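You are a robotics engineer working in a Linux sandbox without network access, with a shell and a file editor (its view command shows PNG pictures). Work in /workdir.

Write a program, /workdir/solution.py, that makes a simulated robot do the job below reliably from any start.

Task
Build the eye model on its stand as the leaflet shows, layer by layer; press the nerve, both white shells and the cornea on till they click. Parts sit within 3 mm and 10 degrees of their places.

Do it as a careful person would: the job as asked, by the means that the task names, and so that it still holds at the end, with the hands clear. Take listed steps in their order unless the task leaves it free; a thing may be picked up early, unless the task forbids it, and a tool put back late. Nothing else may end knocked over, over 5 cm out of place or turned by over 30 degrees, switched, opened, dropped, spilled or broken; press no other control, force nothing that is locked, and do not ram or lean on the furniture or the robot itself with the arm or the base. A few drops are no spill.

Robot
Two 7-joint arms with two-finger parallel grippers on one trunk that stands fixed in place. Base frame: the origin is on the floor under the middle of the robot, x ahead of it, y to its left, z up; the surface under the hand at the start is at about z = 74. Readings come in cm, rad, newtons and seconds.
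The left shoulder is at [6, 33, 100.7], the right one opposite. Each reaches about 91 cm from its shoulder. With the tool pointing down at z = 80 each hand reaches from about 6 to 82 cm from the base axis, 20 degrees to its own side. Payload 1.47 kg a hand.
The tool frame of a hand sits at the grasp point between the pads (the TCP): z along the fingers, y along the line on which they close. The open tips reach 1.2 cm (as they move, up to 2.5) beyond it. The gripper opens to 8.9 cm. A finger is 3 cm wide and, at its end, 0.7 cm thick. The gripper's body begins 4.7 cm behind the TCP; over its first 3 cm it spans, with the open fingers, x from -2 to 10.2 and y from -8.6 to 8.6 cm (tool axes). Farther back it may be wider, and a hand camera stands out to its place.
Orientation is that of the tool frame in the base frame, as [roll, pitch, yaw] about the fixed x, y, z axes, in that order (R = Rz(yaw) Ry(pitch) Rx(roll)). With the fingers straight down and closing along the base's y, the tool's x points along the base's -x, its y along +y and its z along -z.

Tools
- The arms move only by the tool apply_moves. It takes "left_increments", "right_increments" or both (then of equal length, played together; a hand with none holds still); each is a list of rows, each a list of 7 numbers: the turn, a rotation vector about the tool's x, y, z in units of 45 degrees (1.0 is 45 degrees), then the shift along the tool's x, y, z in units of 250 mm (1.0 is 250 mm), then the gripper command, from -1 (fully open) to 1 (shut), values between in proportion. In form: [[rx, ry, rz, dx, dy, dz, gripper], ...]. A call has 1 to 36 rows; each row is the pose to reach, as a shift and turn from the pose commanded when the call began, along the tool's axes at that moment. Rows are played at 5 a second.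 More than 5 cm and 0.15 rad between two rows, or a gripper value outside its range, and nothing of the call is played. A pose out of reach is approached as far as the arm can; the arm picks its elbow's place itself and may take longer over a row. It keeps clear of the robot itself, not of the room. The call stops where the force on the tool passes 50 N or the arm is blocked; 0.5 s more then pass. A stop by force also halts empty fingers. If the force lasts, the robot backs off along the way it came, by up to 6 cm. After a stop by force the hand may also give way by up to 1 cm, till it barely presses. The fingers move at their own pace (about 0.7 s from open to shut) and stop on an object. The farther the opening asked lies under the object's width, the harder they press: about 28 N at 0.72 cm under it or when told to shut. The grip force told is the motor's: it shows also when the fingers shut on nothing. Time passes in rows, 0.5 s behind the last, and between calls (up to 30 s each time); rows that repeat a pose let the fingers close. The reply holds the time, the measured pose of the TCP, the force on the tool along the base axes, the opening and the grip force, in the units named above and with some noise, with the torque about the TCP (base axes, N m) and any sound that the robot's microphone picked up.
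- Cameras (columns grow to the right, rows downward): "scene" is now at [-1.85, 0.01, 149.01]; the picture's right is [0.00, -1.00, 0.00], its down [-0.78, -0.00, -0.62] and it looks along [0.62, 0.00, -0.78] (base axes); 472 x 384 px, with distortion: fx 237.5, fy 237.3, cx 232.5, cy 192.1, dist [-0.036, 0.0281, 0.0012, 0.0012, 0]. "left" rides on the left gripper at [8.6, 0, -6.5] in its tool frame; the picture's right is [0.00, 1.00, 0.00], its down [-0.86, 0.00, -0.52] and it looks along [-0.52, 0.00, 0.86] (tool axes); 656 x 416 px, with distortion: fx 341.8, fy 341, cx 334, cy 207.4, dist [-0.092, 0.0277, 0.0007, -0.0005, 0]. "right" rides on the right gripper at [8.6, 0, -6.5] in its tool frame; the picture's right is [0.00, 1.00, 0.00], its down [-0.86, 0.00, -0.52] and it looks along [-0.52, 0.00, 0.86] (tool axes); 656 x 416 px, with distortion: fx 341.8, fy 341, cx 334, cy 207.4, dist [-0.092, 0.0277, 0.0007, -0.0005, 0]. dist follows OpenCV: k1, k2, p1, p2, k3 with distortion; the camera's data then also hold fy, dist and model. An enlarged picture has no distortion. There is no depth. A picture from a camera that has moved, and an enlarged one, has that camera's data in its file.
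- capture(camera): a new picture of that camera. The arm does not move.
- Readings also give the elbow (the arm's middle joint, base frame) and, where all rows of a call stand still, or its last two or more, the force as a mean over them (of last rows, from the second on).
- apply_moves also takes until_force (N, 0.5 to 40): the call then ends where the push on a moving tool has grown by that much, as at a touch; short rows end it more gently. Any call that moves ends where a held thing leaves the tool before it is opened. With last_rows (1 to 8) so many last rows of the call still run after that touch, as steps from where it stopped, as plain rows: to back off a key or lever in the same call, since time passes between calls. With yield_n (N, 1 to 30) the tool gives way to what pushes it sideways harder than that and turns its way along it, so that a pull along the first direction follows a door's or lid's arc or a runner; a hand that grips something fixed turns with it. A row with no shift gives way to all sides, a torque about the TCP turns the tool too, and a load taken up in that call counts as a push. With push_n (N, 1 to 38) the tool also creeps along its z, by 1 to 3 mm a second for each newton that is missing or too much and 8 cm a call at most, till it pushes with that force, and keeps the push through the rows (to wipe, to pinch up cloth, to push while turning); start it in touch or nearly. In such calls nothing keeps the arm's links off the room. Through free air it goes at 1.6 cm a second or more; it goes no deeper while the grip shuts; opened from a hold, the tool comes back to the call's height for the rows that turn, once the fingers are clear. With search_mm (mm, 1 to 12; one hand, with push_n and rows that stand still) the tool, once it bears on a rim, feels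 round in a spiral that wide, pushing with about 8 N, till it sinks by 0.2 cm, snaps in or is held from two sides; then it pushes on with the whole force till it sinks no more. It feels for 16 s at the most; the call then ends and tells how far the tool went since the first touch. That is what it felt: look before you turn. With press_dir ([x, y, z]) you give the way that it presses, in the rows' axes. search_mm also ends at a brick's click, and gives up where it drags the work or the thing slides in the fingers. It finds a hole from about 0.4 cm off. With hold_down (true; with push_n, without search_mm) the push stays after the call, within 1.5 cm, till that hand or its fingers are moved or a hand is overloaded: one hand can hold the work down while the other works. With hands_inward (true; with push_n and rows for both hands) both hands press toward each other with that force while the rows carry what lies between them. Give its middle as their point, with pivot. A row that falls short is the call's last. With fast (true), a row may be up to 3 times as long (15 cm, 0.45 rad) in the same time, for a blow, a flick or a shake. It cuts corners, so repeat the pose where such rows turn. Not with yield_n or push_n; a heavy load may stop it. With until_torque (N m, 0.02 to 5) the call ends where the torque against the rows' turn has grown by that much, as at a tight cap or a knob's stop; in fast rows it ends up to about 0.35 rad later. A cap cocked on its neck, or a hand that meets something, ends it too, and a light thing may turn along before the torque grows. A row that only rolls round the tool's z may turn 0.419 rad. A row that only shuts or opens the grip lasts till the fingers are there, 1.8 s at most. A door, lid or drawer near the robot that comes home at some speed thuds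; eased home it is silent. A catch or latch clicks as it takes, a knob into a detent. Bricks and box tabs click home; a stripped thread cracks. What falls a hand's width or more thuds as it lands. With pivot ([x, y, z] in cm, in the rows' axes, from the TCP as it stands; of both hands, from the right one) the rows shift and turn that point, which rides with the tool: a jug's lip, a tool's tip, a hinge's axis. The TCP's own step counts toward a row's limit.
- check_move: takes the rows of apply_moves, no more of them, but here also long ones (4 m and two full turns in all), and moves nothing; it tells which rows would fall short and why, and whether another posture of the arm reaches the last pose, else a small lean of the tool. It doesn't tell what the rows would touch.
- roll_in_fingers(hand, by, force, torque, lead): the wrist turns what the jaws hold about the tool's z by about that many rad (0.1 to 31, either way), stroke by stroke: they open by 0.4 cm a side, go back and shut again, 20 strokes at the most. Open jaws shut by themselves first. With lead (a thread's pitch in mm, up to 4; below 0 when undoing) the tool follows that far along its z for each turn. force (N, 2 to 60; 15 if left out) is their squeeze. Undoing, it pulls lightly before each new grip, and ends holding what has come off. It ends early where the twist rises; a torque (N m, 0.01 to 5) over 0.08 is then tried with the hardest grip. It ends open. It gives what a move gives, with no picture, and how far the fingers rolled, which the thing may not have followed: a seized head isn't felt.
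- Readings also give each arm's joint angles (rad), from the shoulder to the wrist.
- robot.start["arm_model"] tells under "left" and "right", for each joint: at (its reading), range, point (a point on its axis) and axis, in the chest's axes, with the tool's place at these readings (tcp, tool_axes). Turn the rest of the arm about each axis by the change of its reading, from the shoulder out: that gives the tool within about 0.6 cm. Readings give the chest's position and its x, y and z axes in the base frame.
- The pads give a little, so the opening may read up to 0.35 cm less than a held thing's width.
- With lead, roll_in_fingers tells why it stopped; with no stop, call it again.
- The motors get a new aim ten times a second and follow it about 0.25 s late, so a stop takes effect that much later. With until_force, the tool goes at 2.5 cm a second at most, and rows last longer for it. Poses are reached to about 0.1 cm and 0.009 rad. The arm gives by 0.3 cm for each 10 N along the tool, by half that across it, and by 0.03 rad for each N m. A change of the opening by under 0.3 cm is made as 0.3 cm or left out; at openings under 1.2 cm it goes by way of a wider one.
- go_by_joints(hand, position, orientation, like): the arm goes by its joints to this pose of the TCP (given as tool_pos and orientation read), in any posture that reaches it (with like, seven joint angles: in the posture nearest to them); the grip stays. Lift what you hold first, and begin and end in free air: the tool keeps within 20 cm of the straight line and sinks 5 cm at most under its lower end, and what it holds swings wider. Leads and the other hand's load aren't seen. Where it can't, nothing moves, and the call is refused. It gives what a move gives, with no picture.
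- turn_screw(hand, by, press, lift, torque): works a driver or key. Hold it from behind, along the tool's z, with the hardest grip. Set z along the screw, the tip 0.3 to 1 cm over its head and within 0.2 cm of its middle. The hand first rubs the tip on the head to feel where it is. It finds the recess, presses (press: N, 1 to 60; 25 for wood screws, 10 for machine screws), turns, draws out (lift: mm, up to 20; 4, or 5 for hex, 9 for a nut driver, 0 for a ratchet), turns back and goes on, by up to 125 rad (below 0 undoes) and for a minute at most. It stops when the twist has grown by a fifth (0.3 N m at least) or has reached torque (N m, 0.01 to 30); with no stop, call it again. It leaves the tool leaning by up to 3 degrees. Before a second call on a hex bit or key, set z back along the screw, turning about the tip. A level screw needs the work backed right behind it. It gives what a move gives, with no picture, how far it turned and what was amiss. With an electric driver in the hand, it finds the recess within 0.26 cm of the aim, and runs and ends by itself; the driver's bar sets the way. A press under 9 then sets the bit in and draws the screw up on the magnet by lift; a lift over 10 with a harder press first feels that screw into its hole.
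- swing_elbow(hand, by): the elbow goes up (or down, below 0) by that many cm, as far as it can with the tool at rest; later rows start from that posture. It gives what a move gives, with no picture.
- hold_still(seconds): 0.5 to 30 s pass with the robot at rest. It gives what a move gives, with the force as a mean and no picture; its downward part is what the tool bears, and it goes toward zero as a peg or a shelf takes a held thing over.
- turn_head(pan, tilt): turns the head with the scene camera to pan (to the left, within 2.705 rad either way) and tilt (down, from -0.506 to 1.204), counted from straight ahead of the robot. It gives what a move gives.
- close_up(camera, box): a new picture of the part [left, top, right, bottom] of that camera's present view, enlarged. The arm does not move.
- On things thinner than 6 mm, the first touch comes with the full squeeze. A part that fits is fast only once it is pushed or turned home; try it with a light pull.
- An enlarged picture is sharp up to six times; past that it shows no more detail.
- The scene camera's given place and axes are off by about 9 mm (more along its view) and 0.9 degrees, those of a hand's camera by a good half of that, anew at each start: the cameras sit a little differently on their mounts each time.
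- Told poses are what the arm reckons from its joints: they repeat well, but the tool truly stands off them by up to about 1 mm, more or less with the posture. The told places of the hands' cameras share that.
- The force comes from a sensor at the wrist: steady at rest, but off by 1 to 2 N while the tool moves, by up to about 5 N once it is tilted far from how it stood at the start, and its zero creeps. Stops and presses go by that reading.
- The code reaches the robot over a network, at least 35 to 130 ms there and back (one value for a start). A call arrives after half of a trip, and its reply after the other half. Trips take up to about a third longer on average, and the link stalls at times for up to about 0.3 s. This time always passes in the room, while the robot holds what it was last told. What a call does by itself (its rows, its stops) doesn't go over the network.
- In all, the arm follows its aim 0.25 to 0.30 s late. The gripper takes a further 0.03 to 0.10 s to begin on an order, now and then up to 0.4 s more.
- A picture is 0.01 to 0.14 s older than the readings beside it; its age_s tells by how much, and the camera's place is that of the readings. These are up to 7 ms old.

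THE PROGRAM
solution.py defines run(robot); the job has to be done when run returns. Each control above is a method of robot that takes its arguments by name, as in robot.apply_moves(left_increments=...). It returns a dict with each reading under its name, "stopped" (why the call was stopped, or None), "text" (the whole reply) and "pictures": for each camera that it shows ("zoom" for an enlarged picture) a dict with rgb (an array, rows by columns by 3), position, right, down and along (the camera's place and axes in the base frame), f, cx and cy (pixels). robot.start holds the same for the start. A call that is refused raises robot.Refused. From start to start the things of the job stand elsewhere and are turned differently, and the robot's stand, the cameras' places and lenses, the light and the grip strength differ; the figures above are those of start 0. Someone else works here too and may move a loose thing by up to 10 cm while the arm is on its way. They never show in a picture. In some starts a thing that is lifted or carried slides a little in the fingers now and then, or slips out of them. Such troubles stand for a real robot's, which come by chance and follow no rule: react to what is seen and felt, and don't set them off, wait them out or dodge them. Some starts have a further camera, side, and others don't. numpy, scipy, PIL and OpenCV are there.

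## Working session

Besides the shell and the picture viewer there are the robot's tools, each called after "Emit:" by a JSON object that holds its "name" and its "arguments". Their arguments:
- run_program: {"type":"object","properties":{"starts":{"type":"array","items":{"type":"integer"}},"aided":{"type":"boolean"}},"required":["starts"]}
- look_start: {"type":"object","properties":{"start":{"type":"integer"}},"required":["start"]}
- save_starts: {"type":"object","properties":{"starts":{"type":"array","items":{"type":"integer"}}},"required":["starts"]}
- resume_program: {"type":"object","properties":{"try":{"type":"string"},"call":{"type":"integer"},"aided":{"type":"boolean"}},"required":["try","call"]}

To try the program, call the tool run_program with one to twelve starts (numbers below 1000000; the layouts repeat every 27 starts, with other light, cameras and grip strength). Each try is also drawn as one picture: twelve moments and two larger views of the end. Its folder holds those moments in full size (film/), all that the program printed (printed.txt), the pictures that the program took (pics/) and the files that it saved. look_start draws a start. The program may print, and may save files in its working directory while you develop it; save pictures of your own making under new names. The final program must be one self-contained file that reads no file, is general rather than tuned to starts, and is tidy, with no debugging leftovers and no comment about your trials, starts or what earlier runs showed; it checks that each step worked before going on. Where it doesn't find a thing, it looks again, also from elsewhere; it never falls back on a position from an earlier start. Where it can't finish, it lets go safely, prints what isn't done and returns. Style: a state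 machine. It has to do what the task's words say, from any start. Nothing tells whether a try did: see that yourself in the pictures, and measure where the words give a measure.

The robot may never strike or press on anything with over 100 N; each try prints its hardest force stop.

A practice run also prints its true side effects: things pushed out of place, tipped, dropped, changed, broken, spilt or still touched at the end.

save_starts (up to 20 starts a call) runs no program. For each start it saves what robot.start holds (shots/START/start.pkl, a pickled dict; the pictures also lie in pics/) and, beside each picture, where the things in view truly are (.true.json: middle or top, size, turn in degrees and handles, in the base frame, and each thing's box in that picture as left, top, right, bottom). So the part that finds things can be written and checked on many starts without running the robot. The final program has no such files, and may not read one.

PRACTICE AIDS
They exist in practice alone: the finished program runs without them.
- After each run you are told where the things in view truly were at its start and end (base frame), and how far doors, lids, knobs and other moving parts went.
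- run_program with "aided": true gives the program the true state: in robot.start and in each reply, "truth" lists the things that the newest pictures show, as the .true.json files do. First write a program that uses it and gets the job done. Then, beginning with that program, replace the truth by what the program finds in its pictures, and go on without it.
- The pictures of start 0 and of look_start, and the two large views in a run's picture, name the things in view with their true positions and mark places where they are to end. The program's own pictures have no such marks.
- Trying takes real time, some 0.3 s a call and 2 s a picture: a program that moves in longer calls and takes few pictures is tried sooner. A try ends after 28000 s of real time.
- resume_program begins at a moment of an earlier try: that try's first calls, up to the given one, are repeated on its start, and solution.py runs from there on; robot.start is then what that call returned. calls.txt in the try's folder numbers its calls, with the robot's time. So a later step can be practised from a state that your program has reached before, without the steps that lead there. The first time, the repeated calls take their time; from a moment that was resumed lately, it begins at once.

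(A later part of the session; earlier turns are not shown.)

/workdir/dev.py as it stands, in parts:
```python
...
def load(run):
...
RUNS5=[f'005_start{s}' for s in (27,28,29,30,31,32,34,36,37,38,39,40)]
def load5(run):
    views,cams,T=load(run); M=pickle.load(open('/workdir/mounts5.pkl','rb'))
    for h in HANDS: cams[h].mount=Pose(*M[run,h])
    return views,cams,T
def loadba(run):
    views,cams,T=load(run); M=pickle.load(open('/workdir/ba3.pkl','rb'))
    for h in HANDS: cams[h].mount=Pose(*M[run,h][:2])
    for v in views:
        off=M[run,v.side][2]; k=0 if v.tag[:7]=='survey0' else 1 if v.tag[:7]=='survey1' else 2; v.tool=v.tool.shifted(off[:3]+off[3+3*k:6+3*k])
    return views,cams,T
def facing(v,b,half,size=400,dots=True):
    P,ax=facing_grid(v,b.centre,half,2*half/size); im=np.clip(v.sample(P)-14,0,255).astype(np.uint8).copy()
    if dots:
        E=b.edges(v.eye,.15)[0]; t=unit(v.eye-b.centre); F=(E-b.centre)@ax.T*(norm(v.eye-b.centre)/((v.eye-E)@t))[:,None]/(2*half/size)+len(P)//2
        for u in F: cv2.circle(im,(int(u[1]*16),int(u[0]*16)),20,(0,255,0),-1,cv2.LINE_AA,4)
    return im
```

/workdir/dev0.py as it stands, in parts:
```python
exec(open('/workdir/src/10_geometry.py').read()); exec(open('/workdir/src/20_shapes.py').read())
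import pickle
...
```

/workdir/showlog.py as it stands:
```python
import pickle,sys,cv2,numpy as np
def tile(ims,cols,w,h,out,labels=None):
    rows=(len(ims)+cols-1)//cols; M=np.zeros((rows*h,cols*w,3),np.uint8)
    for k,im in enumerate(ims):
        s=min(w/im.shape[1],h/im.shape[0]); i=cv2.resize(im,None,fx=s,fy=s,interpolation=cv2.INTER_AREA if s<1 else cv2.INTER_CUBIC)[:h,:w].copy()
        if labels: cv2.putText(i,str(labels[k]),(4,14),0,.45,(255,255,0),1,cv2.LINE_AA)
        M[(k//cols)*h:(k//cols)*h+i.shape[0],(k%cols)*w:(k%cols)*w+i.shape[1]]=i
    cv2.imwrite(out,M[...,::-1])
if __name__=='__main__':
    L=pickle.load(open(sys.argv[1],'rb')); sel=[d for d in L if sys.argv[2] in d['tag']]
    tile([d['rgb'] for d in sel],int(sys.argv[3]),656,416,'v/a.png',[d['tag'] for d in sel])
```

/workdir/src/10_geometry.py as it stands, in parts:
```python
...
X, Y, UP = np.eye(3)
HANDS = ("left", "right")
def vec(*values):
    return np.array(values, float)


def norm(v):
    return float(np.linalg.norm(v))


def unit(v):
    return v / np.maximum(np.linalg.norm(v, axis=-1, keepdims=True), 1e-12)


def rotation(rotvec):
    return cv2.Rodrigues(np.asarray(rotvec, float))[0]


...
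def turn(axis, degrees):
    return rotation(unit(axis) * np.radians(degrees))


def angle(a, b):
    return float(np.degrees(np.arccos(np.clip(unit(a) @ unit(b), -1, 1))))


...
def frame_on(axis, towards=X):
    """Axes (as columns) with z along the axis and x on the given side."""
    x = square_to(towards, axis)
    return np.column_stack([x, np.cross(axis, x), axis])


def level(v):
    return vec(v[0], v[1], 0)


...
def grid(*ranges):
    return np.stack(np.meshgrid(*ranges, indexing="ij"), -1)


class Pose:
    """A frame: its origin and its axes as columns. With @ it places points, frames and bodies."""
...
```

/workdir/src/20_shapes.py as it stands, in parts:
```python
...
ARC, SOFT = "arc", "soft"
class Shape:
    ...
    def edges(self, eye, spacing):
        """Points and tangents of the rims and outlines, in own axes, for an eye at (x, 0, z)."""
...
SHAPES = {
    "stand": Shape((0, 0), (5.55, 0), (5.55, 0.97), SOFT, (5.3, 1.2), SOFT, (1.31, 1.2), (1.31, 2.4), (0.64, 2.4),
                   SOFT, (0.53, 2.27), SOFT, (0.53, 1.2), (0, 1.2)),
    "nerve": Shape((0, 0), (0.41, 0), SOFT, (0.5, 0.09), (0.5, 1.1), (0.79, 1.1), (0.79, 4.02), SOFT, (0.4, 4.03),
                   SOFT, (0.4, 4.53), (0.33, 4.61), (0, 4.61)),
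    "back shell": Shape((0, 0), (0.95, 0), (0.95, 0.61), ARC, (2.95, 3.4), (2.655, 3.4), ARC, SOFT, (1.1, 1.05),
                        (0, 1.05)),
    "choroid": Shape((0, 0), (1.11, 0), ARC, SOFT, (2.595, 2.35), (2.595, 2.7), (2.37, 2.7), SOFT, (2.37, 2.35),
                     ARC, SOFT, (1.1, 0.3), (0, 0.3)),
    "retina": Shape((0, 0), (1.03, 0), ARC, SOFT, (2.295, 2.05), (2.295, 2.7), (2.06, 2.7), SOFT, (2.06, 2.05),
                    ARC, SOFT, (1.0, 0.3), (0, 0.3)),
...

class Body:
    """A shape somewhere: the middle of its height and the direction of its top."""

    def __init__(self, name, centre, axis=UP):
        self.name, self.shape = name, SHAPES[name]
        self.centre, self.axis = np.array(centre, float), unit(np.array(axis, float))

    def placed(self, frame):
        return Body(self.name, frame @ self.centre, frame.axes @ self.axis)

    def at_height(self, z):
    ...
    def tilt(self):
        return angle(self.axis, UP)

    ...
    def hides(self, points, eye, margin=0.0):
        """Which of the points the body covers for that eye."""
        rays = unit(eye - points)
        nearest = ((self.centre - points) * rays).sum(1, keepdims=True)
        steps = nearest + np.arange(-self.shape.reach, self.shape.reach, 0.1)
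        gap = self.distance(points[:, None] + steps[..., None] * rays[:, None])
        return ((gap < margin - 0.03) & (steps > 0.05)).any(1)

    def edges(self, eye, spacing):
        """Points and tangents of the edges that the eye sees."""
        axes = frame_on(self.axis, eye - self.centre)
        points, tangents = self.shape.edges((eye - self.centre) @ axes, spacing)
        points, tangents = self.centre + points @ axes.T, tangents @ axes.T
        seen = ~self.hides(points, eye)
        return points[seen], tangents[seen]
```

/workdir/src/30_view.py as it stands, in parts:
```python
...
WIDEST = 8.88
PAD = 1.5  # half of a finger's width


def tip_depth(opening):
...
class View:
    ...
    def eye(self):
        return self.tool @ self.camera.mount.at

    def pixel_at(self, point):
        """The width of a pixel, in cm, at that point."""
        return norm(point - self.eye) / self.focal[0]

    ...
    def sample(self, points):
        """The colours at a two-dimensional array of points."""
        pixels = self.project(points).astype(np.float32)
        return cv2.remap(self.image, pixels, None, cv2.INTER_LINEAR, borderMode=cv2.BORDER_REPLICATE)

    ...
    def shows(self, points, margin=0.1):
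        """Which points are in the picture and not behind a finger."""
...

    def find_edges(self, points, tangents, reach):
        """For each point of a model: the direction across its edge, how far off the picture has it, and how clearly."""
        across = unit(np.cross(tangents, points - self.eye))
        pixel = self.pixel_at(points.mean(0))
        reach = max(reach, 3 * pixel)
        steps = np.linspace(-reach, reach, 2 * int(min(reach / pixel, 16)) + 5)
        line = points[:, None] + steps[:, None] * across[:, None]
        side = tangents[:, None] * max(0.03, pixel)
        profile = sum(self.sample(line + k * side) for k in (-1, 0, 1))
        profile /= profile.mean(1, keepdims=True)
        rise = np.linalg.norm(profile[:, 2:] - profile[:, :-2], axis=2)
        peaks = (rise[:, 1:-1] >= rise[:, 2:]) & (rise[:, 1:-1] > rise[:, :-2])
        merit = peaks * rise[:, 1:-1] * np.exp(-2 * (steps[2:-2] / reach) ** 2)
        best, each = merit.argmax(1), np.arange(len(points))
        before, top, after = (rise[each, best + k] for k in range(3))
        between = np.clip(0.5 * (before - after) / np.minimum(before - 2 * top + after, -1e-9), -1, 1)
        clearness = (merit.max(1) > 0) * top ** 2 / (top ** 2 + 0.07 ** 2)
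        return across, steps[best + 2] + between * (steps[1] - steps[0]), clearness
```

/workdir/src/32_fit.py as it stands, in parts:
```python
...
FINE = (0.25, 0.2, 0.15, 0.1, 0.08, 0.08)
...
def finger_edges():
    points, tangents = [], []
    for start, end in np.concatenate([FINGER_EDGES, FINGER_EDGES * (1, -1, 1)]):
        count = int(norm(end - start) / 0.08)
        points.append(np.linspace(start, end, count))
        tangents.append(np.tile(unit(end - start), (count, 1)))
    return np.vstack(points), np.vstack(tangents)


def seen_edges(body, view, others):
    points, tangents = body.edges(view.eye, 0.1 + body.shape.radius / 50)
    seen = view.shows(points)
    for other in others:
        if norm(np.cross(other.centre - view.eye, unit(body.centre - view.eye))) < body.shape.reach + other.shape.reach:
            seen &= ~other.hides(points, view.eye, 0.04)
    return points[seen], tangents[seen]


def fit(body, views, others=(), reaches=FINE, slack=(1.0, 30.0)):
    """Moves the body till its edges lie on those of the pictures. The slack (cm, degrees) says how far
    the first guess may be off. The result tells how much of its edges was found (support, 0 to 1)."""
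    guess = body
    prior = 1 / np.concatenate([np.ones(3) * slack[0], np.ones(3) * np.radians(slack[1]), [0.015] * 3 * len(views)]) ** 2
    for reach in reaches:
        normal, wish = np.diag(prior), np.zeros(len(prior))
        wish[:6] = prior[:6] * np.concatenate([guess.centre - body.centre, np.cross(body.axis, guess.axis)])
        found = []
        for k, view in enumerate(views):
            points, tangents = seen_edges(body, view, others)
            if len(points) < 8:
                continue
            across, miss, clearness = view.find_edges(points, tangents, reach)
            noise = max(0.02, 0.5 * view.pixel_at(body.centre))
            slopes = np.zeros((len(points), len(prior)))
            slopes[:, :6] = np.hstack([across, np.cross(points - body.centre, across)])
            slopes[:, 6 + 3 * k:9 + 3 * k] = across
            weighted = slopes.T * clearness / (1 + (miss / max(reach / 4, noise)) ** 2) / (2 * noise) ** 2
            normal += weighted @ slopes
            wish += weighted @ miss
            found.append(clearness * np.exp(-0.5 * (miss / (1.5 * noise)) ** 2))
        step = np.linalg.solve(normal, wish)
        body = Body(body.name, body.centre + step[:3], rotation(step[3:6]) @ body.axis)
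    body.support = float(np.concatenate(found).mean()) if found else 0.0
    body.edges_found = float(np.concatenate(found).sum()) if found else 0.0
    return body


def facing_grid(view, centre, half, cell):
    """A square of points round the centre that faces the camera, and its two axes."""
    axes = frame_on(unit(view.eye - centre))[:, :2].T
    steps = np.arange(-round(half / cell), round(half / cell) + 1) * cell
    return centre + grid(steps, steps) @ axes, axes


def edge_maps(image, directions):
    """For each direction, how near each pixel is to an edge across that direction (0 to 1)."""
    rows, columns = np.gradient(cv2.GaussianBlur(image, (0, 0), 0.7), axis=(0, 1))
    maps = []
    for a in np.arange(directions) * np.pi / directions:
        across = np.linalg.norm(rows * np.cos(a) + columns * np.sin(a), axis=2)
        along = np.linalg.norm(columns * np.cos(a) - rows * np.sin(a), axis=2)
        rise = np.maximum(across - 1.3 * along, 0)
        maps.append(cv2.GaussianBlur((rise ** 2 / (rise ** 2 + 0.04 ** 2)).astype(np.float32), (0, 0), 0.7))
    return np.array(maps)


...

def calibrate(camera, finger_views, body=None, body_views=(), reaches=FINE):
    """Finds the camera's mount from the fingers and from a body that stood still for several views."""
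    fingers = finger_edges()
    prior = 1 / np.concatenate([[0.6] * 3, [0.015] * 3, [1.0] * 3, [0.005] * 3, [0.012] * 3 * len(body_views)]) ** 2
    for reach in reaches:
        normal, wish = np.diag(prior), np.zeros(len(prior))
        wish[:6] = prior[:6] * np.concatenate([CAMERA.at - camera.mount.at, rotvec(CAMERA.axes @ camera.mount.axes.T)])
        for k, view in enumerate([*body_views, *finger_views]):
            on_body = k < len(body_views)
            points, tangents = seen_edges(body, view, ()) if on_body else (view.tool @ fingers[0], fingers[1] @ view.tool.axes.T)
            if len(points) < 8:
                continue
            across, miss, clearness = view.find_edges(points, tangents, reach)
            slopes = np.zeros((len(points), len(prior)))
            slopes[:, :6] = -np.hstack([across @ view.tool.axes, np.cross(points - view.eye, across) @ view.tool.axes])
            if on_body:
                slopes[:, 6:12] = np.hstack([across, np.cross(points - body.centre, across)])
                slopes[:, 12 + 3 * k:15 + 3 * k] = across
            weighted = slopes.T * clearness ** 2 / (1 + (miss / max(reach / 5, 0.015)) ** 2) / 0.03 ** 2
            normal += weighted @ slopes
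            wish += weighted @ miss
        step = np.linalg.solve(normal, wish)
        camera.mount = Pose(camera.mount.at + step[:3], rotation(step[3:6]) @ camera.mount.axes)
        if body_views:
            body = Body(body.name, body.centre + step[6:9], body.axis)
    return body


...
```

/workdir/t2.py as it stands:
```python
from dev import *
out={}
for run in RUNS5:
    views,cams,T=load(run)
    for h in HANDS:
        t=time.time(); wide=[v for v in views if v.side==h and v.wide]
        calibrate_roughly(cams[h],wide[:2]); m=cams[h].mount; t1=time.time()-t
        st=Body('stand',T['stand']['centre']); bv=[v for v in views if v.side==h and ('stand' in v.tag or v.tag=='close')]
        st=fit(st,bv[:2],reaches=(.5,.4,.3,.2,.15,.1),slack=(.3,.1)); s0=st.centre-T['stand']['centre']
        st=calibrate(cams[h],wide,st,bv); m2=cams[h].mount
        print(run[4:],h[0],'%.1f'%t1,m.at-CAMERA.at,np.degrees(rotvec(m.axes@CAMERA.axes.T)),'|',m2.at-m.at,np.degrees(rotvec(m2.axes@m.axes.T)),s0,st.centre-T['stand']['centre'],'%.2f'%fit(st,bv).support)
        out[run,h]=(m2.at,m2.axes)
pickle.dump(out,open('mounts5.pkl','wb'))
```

View /workdir/v/a.png

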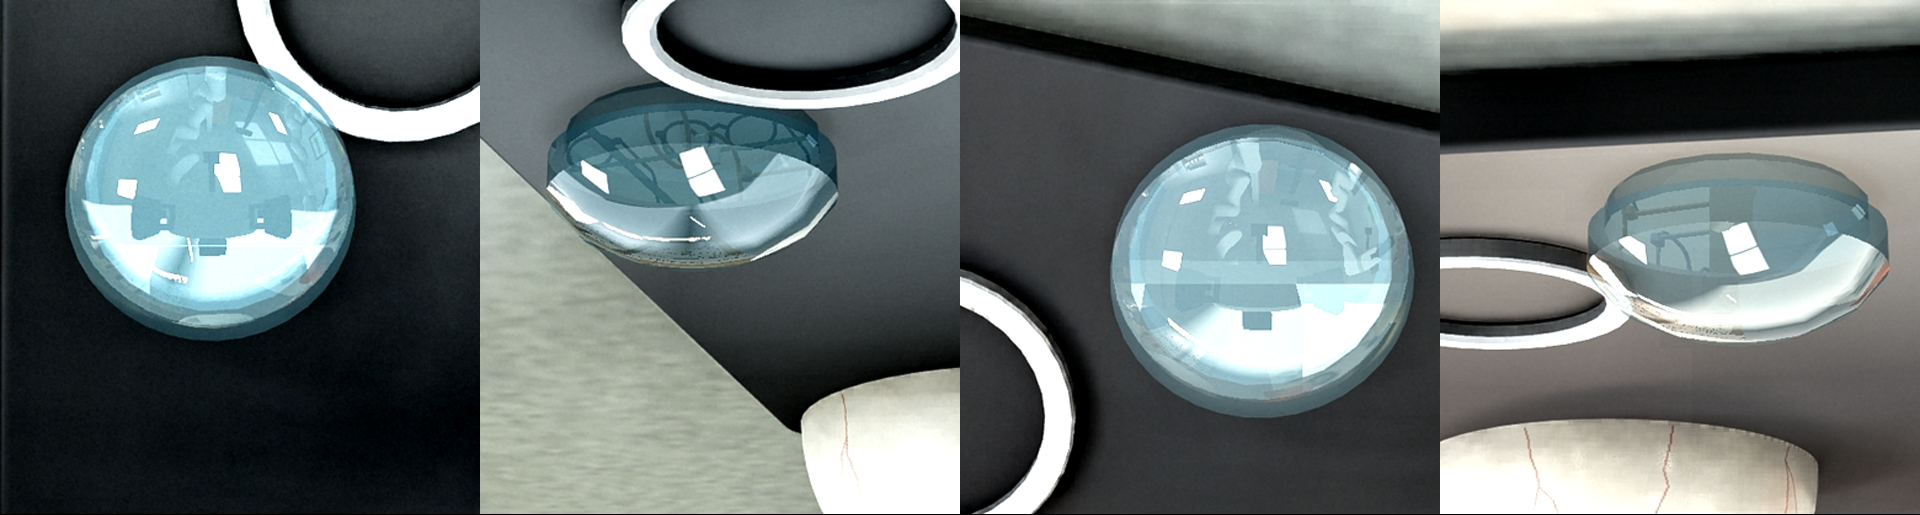

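```bash
cd /workdir; python - <<'E'
s=open('src/20_shapes.py').read()
s=s.replace('''(2.595, 2.35), (2.595, 2.7), (2.37, 2.7), SOFT''','''(2.595, 2.35), (2.6, 2.665), (2.378, 2.715), SOFT''')
s=s.replace('''(2.295, 2.05), (2.295, 2.7), (2.06, 2.7), SOFT''','''(2.295, 2.05), (2.295, 2.665), (2.056, 2.725), SOFT''')
s=s.replace("(1.31, 2.4), (0.64, 2.4)","(1.3, 2.4), (0.63, 2.4)")
s=s.replace("(0.79, 1.1), (0.79, 4.02), SOFT, (0.4, 4.03)","(0.775, 1.09), SOFT, (0.79, 1.12), SOFT, (0.79, 3.95),\n                   (0.74, 4.01), SOFT, (0.4, 4.03)")
s=s.replace('''        seen = ~self.hides(points, eye)
        return points[seen], tangents[seen]
''','''        across = unit(np.cross(tangents, points - eye))
        outward = np.sign(((points - self.centre) * across).sum(1, keepdims=True))
        outline = ((across * outward) @ (points - eye).T).max(1) < 0.02
        seen = ~self.hides(points, eye)
        if self.name == "cornea":
            seen = outline
        elif self.name == "vitreous":
            seen[:] = True
        return points[seen], (tangents * outward)[seen], (outline & (self.name in GLASS))[seen]
''').replace('''"""Points and tangents of the edges that the eye sees."""''','''"""Points and tangents of the edges that the eye sees, and which of them outline tinted glass.
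        The inner edges of the cornea are mostly reflections and are left out."""''')
s=s.replace('''

class Body:''','''GLASS = ("vitreous", "cornea")
REVERSIBLE = ("lens", "iris")


class Body:''')
open('src/20_shapes.py','w').write(s)
s=open('src/30_view.py').read()
s=s.replace("def find_edges(self, points, tangents, reach):","def find_edges(self, points, tangents, tinted, reach):")
s=s.replace('''        rise = np.linalg.norm(profile[:, 2:] - profile[:, :-2], axis=2)
''','''        change = profile[:, :-2] - profile[:, 2:]
        rise = np.linalg.norm(change, axis=2)
        if np.any(tinted):
            tint = cv2.GaussianBlur(np.log(profile) @ GLASS_TINT, (5, 1), 0.8)
            rise[tinted] = np.maximum(tint[:, :-2] - tint[:, 2:], 0)[tinted]
''').replace('''        change = profile[:, :-2] - profile[:, 2:]
        rise = np.linalg.norm(change, axis=2)
''','''        rise = np.linalg.norm(profile[:, :-2] - profile[:, 2:], axis=2)
''')
s=s.replace('''PAD = 1.5  # half of a finger's width
''','''PAD = 1.5  # half of a finger's width
GLASS_TINT = vec(-5.0, 3.5, 1.5)  # weights on log red, green and blue
''')
open('src/30_view.py','w').write(s)
s=open('src/32_fit.py').read()
s=s.replace('''    return np.vstack(points), np.vstack(tangents)


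def seen_edges''','''    return np.vstack(points), np.vstack(tangents)


def seen_edges''')
s=s.replace("    points, tangents = body.edges(view.eye, 0.1","    points, tangents, tinted = body.edges(view.eye, 0.1").replace("return points[seen], tangents[seen]\n","return points[seen], tangents[seen], tinted[seen]\n")
s=s.replace('''            points, tangents = seen_edges(body, view, others)''','''            points, tangents, tinted = seen_edges(body, view, others)''').replace('''            across, miss, clearness = view.find_edges(points, tangents, reach)
            noise''','''            across, miss, clearness = view.find_edges(points, tangents, tinted, reach)
            noise''')
s=s.replace("seen_edges(body, view, ()) if on_body","seen_edges(body, view, ())[:2] if on_body").replace("view.find_edges(points, tangents, reach)","view.find_edges(points, tangents, False, reach)")
a=s.index('def edge_maps'); b=s.index('def calibrate(')
s=s[:a]+'''class Patch:
    """A piece of a picture round a point, turned to face the camera, in which a shape is searched."""

    TURNS = 24

    def __init__(self, view, name, near, leeway):
        shape = SHAPES[name]
        self.name, self.near, self.eye, self.templates = name, near, view.eye, {}
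        self.towards, self.cell = unit(view.eye - near), 0.045 + shape.radius / 70
        points, self.axes = facing_grid(view, near, shape.reach * 1.25 + leeway + 0.2, self.cell)
        image = cv2.resize(view.sample(cv2.resize(points, None, fx=2, fy=2)), points.shape[:2], interpolation=cv2.INTER_AREA)
        maps = np.where(view.shows(points), self._edge_maps(np.log(image), name in GLASS) - 0.3, 0)
        self.span, self.middle = int(leeway / self.cell), len(points) // 2
        self.windows = np.lib.stride_tricks.sliding_window_view(maps.astype(np.float32), (2 * self.span + 1,) * 2, axis=(1, 2))

    def _edge_maps(self, image, with_tint):
        """For each direction, how near each pixel is to an edge across it; then the same for tint that ends there."""
        rows, columns = np.gradient(cv2.GaussianBlur(image, (0, 0), 0.7), axis=(0, 1))
        turns = np.arange(self.TURNS) * 2 * np.pi / self.TURNS
        slopes = [(rows * np.cos(a) + columns * np.sin(a), columns * np.cos(a) - rows * np.sin(a)) for a in turns]
        rises = [np.linalg.norm(across, axis=2) - 1.3 * np.linalg.norm(along, axis=2)
                 for across, along in slopes[:self.TURNS // 2]] * 2
        if with_tint:
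            rises += [-across @ GLASS_TINT - 1.3 * np.abs(along @ GLASS_TINT) for across, along in slopes]
        rises = np.maximum(rises, 0).astype(np.float32) ** 2
        return np.array([cv2.GaussianBlur(rise / (rise + 0.04 ** 2), (0, 0), 0.7) for rise in rises])

    def _template(self, polar):
        if polar not in self.templates:
            axis = self.towards * np.cos(np.radians(polar)) + self.axes[0] * np.sin(np.radians(polar))
            points, tangents, tinted = Body(self.name, self.near, axis).edges(self.eye, 2.5 * self.cell)
            nearness = norm(self.eye - self.near) / ((self.eye - points) @ self.towards)
            self.templates[polar] = ((points - self.near) @ self.axes.T @ (1, 1j) * nearness / self.cell,
                                     np.angle(np.cross(tangents, points - self.eye) @ self.axes.T @ (1, 1j)), tinted)
        return self.templates[polar]

    def match(self, axis):
        """The best score of the shape with this axis, and a point on the ray through its middle."""
        spots, normals, tinted = self._template(4 * round(angle(axis, self.towards) / 4))
        spin = np.angle(self.axes @ axis @ (1, 1j))
        spots = spots * np.exp(1j * spin) + (self.middle - self.span + 0.5) * (1 + 1j)
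        kinds = np.round((normals + spin) * self.TURNS / (2 * np.pi)).astype(int) % self.TURNS + self.TURNS * tinted
        score = self.windows[kinds, spots.real.astype(int), spots.imag.astype(int)].sum(0)
        best = np.unravel_index(score.argmax(), score.shape)
        return score[best], self.near + (np.array(best) - self.span) * self.cell @ self.axes


def directions_near(axis, degrees, step=9.0):
    axes, found = frame_on(axis), []
    for polar in np.radians(np.arange(0, degrees + 0.1, step)):
        spins = np.linspace(0, 2 * np.pi, int(360 / step * np.sin(polar)) + 2)[:-1]
        found += [axes @ vec(np.sin(polar) * np.cos(a), np.sin(polar) * np.sin(a), np.cos(polar)) for a in spins]
    return found


def search(guess, views, leeway, degrees, others=(), tries=4):
    """The pose that explains the pictures best, among all shifts and tilts round the guess."""
    patches = [Patch(view, guess.name, guess.centre, leeway) for view in views]
    results = []
    for axis in directions_near(guess.axis, min(degrees, 90) if guess.name in REVERSIBLE else degrees):
        normal, wish, total = np.eye(3) * 0.005, guess.centre * 0.005, 0
        for patch in patches:
            score, point = patch.match(axis)
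            ray = unit(point - patch.eye)
            off_ray = np.eye(3) - np.outer(ray, ray)
            normal, wish, total = normal + off_ray, wish + off_ray @ point, total + score
        results.append((total, Body(guess.name, np.linalg.solve(normal, wish), axis)))
    starts = [results[0][1]]
    for _, body in sorted(results, key=lambda result: -result[0]):
        if len(starts) <= tries and all(angle(body.axis, start.axis) > 14 for start in starts[1:]):
            starts.append(body)
    fits = [fit(body, views, others, (0.15, 0.15, 0.12, 0.1, 0.08), (0.5, 12)) for body in starts]
    return max(fits, key=lambda body: body.merit * (1 - angle(body.axis, guess.axis) / 600))


'''+s[b:]
s=s.replace('''    body.support = float(np.concatenate(found).mean()) if found else 0.0
    body.edges_found = float(np.concatenate(found).sum()) if found else 0.0
''','''    found = np.concatenate(found or [[0.0]])
    body.support, body.merit = float(found.mean()), float((found - 0.3).sum())
''')
open('src/32_fit.py','w').write(s)
E
cat > t4.py <<'E'
from dev import *
rng=np.random.default_rng(0); res={}; S={}
for run in RUNS5:
    views,cams,T=load5(run); o=[]; t0=time.time()
    for n in SHAPES:
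        if n=='stand' or n not in T or (len(sys.argv)>1 and n not in sys.argv): continue
        vs=[v for v in views if v.tag[8:]==n]; c=vec(*T[n]['centre'])
        if not vs: continue
        b=search(Body(n,c+rng.normal(size=3)*.3),vs,1.0,180); res[run,n]=(b.centre,b.axis,b.support); S.setdefault(n,[]).append(b.support)
        e=b.centre-c
        if norm(e)>.3 or abs(b.tilt()-T[n]['tilt'])>4 or b.support<.5:
            print(run[4:],n,len(vs),e,'tilt %.0f/%d'%(b.tilt(),T[n]['tilt']),'sup %.2f'%b.support,'merit %.0f'%b.merit)
print('t %.1f'%(time.time()-t0))
for n in S: print(n,np.sort(S[n]))
if len(sys.argv)==1: pickle.dump(res,open('poses5.pkl','wb'))
E
python t2.py >/dev/null; python t4.py
```

```text
start27 front shell 2 [0.12 0.28 0.06] tilt 11/11 sup 0.89 merit 173
start34 back shell 2 [-0.17 -0.1   0.43] tilt 45/48 sup 0.48 merit 88
start36 nerve 2 [ 0.26  0.09 -0.12] tilt 95/90 sup 0.49 merit 61
start36 iris 2 [ 0.22  0.04 -0.02] tilt 10/0 sup 0.58 merit 81
start37 back shell 2 [-0.01 -0.01  0.16] tilt 52/50 sup 0.45 merit 69
start37 iris 2 [ 0.02  0.07 -0.03] tilt 4/0 sup 0.78 merit 138
start38 front shell 2 [-0.27 -0.16 -0.1 ] tilt 16/12 sup 0.54 merit 101
start39 ring 1 [-0.06 -0.18  0.32] tilt 26/25 sup 0.80 merit 154
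start40 retina 2 [ 0.81 -0.24 -2.13] tilt 3/3 sup 0.39 merit 20
t 3.5
nerve [0.49 0.7  0.73 0.75 0.76 0.77 0.77 0.77 0.79 0.79 0.84 0.85]
back shell [0.45 0.48 0.6  0.73 0.77 0.81 0.82 0.83 0.84 0.86 0.87 0.88]
choroid [0.74 0.75 0.77 0.78 0.78 0.78 0.8  0.8  0.8  0.81 0.81 0.84]
retina [0.39 0.64 0.64 0.67 0.83 0.83 0.87 0.89 0.89 0.9  0.93 0.94]
vitreous [0.54 0.59 0.6  0.64 0.64 0.65 0.65 0.67 0.68 0.69 0.7  0.74]
lens [0.74 0.81 0.87 0.88 0.89 0.93 0.94 0.94 0.94 0.95 0.96 0.98]
ring [0.63 0.73 0.73 0.73 0.73 0.73 0.76 0.77 0.77 0.8  0.81 0.84]
iris [0.58 0.78 0.81 0.81 0.81 0.83 0.84 0.84 0.84 0.85 0.87 0.88]
front shell [0.51 0.54 0.72 0.76 0.81 0.82 0.85 0.89 0.9  0.91 0.92 0.95]
cornea [0.71 0.75 0.81 0.81 0.83 0.83 0.85 0.88 0.89 0.89 0.92 0.93]
```

```bash
cd /workdir; cat > t6.py <<'E'
from dev import *
ims=[];lab=[]; P=pickle.load(open('poses5.pkl','rb'))
for s,n in ((34,'back shell'),(37,'back shell'),(36,'iris'),(38,'front shell'),(40,'retina'),(36,'nerve')):
    run=f'005_start{s}'; views,cams,T=load5(run); b=Body(n,*P[run,n][:2])
    for v in [v for v in views if v.tag[8:]==n]:
        im=facing(v,b,SHAPES[n].reach*1.3,300); G,_=facing_grid(v,b.centre,SHAPES[n].reach*1.3,2*SHAPES[n].reach*1.3/300); m=~v.shows(G); im[m,2]=150
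        ims.append(im); lab.append('%d %s'%(s,n))
tile(ims,6,300,300,'v/a.png',lab)
E
python t6.py
```

```text
(no output)
```

View /workdir/v/a.png

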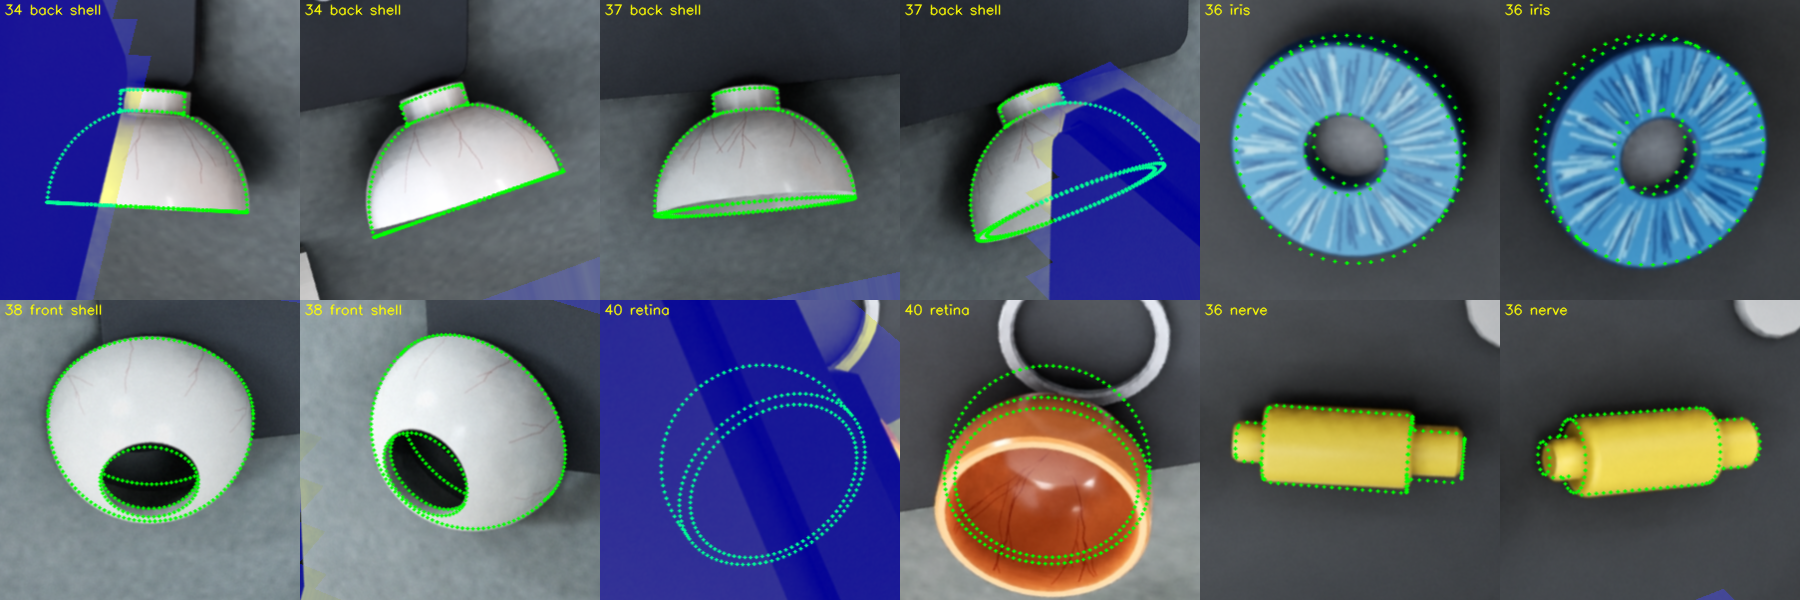

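```bash
cd /workdir; python - <<'E'
s=open('src/32_fit.py').read()
a=s.index('def fit('); b=s.index('def facing_grid')
s=s[:a]+'''def fit(body, views, others=(), reaches=FINE, slack=(1.0, 30.0)):
    """Moves the body till its edges lie on those of the pictures. The slack (cm, degrees) says how far
    the first guess may be off. The result tells how much of its edges was found (support, 0 to 1)."""
    guess, drifts = body, np.zeros((len(views), 3))
    unsure = [0.0001 * norm(view.eye - body.centre) ** 2 if len(views) > 1 else 1e-4 for view in views]
    prior = 1 / np.repeat([slack[0], np.radians(slack[1]), *unsure], 3) ** 2
    for reach in reaches:
        normal = np.diag(prior)
        wish = prior * np.concatenate([guess.centre - body.centre, np.cross(body.axis, guess.axis), -drifts.ravel()])
        found = []
        for k, view in enumerate(views):
            points, tangents, tinted = seen_edges(body, view, others)
            if len(points) < 8:
                continue
            across, miss, clearness = view.find_edges(points + drifts[k], tangents, tinted, reach)
            noise = max(0.02, 0.4 * view.pixel_at(body.centre))
            slopes = np.zeros((len(points), len(prior)))
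            slopes[:, :6] = np.hstack([across, np.cross(points - body.centre, across)])
            slopes[:, 6 + 3 * k:9 + 3 * k] = across
            weighted = slopes.T * clearness / (1 + (miss / max(reach / 4, noise)) ** 2) / (2 * noise) ** 2
            normal += weighted @ slopes
            wish += weighted @ miss
            found.append(clearness * np.exp(-0.5 * (miss / (1.5 * noise)) ** 2))
        step = np.linalg.solve(normal, wish)
        body = Body(body.name, body.centre + step[:3], rotation(step[3:6]) @ body.axis)
        drifts += step[6:].reshape(-1, 3)
    found = np.concatenate(found or [[0.0]])
    body.support, body.merit = float(found.mean()), float((found - 0.3).sum())
    return body


def share_in_view(body, view):
    return float(view.shows(facing_grid(view, body.centre, 0.7 * body.shape.reach, 0.35 * body.shape.reach)[0]).mean())


'''+s[b:]
s=s.replace('''    patches = [Patch(view, guess.name, guess.centre, leeway) for view in views]
''','''    views = [view for view in views if share_in_view(guess, view) > 0.55]
    patches = [Patch(view, guess.name, guess.centre, leeway) for view in views]
''')
open('src/32_fit.py','w').write(s)
E
python t4.py; cat > t6.py <<'E'
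from dev import *
ims=[];lab=[]
for h in HANDS:
  for s in (27,30,34,37):
    views,cams,T=loadba(f'005_start{s}'); t=T[h+' model board']; F=Pose((*t['centre'][:2],75.05),turn(UP,t['yaw']+90)); st=np.arange(-110,111)*.1
    G=F@grid(-st,-st,[0])[:,:,0]; v=max([v for v in views if v.wide and 'survey' in v.tag],key=lambda v:v.shows(G).mean()-norm(level(v.eye-F.at))/200)
    im=cv2.resize(np.clip((v.sample(G)-14)*1.5,0,255).astype(np.uint8),None,fx=2,fy=2,interpolation=cv2.INTER_CUBIC)
    im[221::40,1::4]=(0,255,0); im[221::-40,1::4]=(0,255,0); im[1::4,221::40]=(0,255,0); im[1::4,221::-40]=(0,255,0); im[221,:]=255; im[:,221]=255
    ims.append(im); lab.append(f'{s} {v.eye-F.at}')
tile(ims,4,442,442,'v/a.png',lab)
E
python t6.py
```

```text
start27 vitreous 2 [ 0.1   0.22 -0.19] tilt 1/0 sup 0.75 merit 184
start27 front shell 2 [0.13 0.27 0.06] tilt 11/11 sup 0.95 merit 141
start32 choroid 2 [-0.11 -0.01  0.31] tilt 28/27 sup 0.88 merit 260
start34 back shell 2 [-0.49 -0.15  0.75] tilt 45/48 sup 0.59 merit 142
start36 retina 2 [ 0.29 -0.1  -0.65] tilt 37/32 sup 0.55 merit 63
start37 back shell 2 [-0.36 -0.04  0.67] tilt 52/50 sup 0.51 merit 65
start38 vitreous 2 [-0.13 -0.11 -0.31] tilt 1/0 sup 0.74 merit 176
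start38 front shell 2 [-0.28 -0.15 -0.07] tilt 16/12 sup 0.53 merit 100
start38 cornea 2 [-0.2  -0.2  -0.19] tilt 35/35 sup 0.89 merit 103
start39 vitreous 2 [ 0.14  0.14 -0.27] tilt 1/0 sup 0.75 merit 173
start39 ring 1 [-0.06 -0.18  0.32] tilt 26/25 sup 0.80 merit 154
t 3.3
nerve [0.68 0.74 0.8  0.81 0.82 0.82 0.82 0.83 0.83 0.85 0.86 0.86]
back shell [0.51 0.59 0.78 0.87 0.88 0.88 0.88 0.9  0.9  0.91 0.93 0.93]
choroid [0.8  0.82 0.83 0.83 0.83 0.85 0.87 0.88 0.89 0.9  0.9  0.91]
retina [0.55 0.83 0.91 0.91 0.92 0.92 0.93 0.93 0.93 0.93 0.94 0.95]
vitreous [0.66 0.66 0.7  0.71 0.71 0.72 0.74 0.74 0.75 0.75 0.75 0.8 ]
lens [0.94 0.96 0.97 0.98 0.98 0.98 0.98 0.98 0.98 0.98 0.98 0.99]
ring [0.8  0.81 0.81 0.81 0.82 0.82 0.82 0.83 0.84 0.84 0.84 0.85]
iris [0.82 0.85 0.85 0.85 0.86 0.87 0.87 0.87 0.88 0.89 0.89 0.89]
front shell [0.53 0.74 0.93 0.95 0.95 0.95 0.95 0.96 0.97 0.97 0.97 0.98]
cornea [0.86 0.87 0.89 0.89 0.9  0.9  0.9  0.9  0.92 0.92 0.93 0.94]
```

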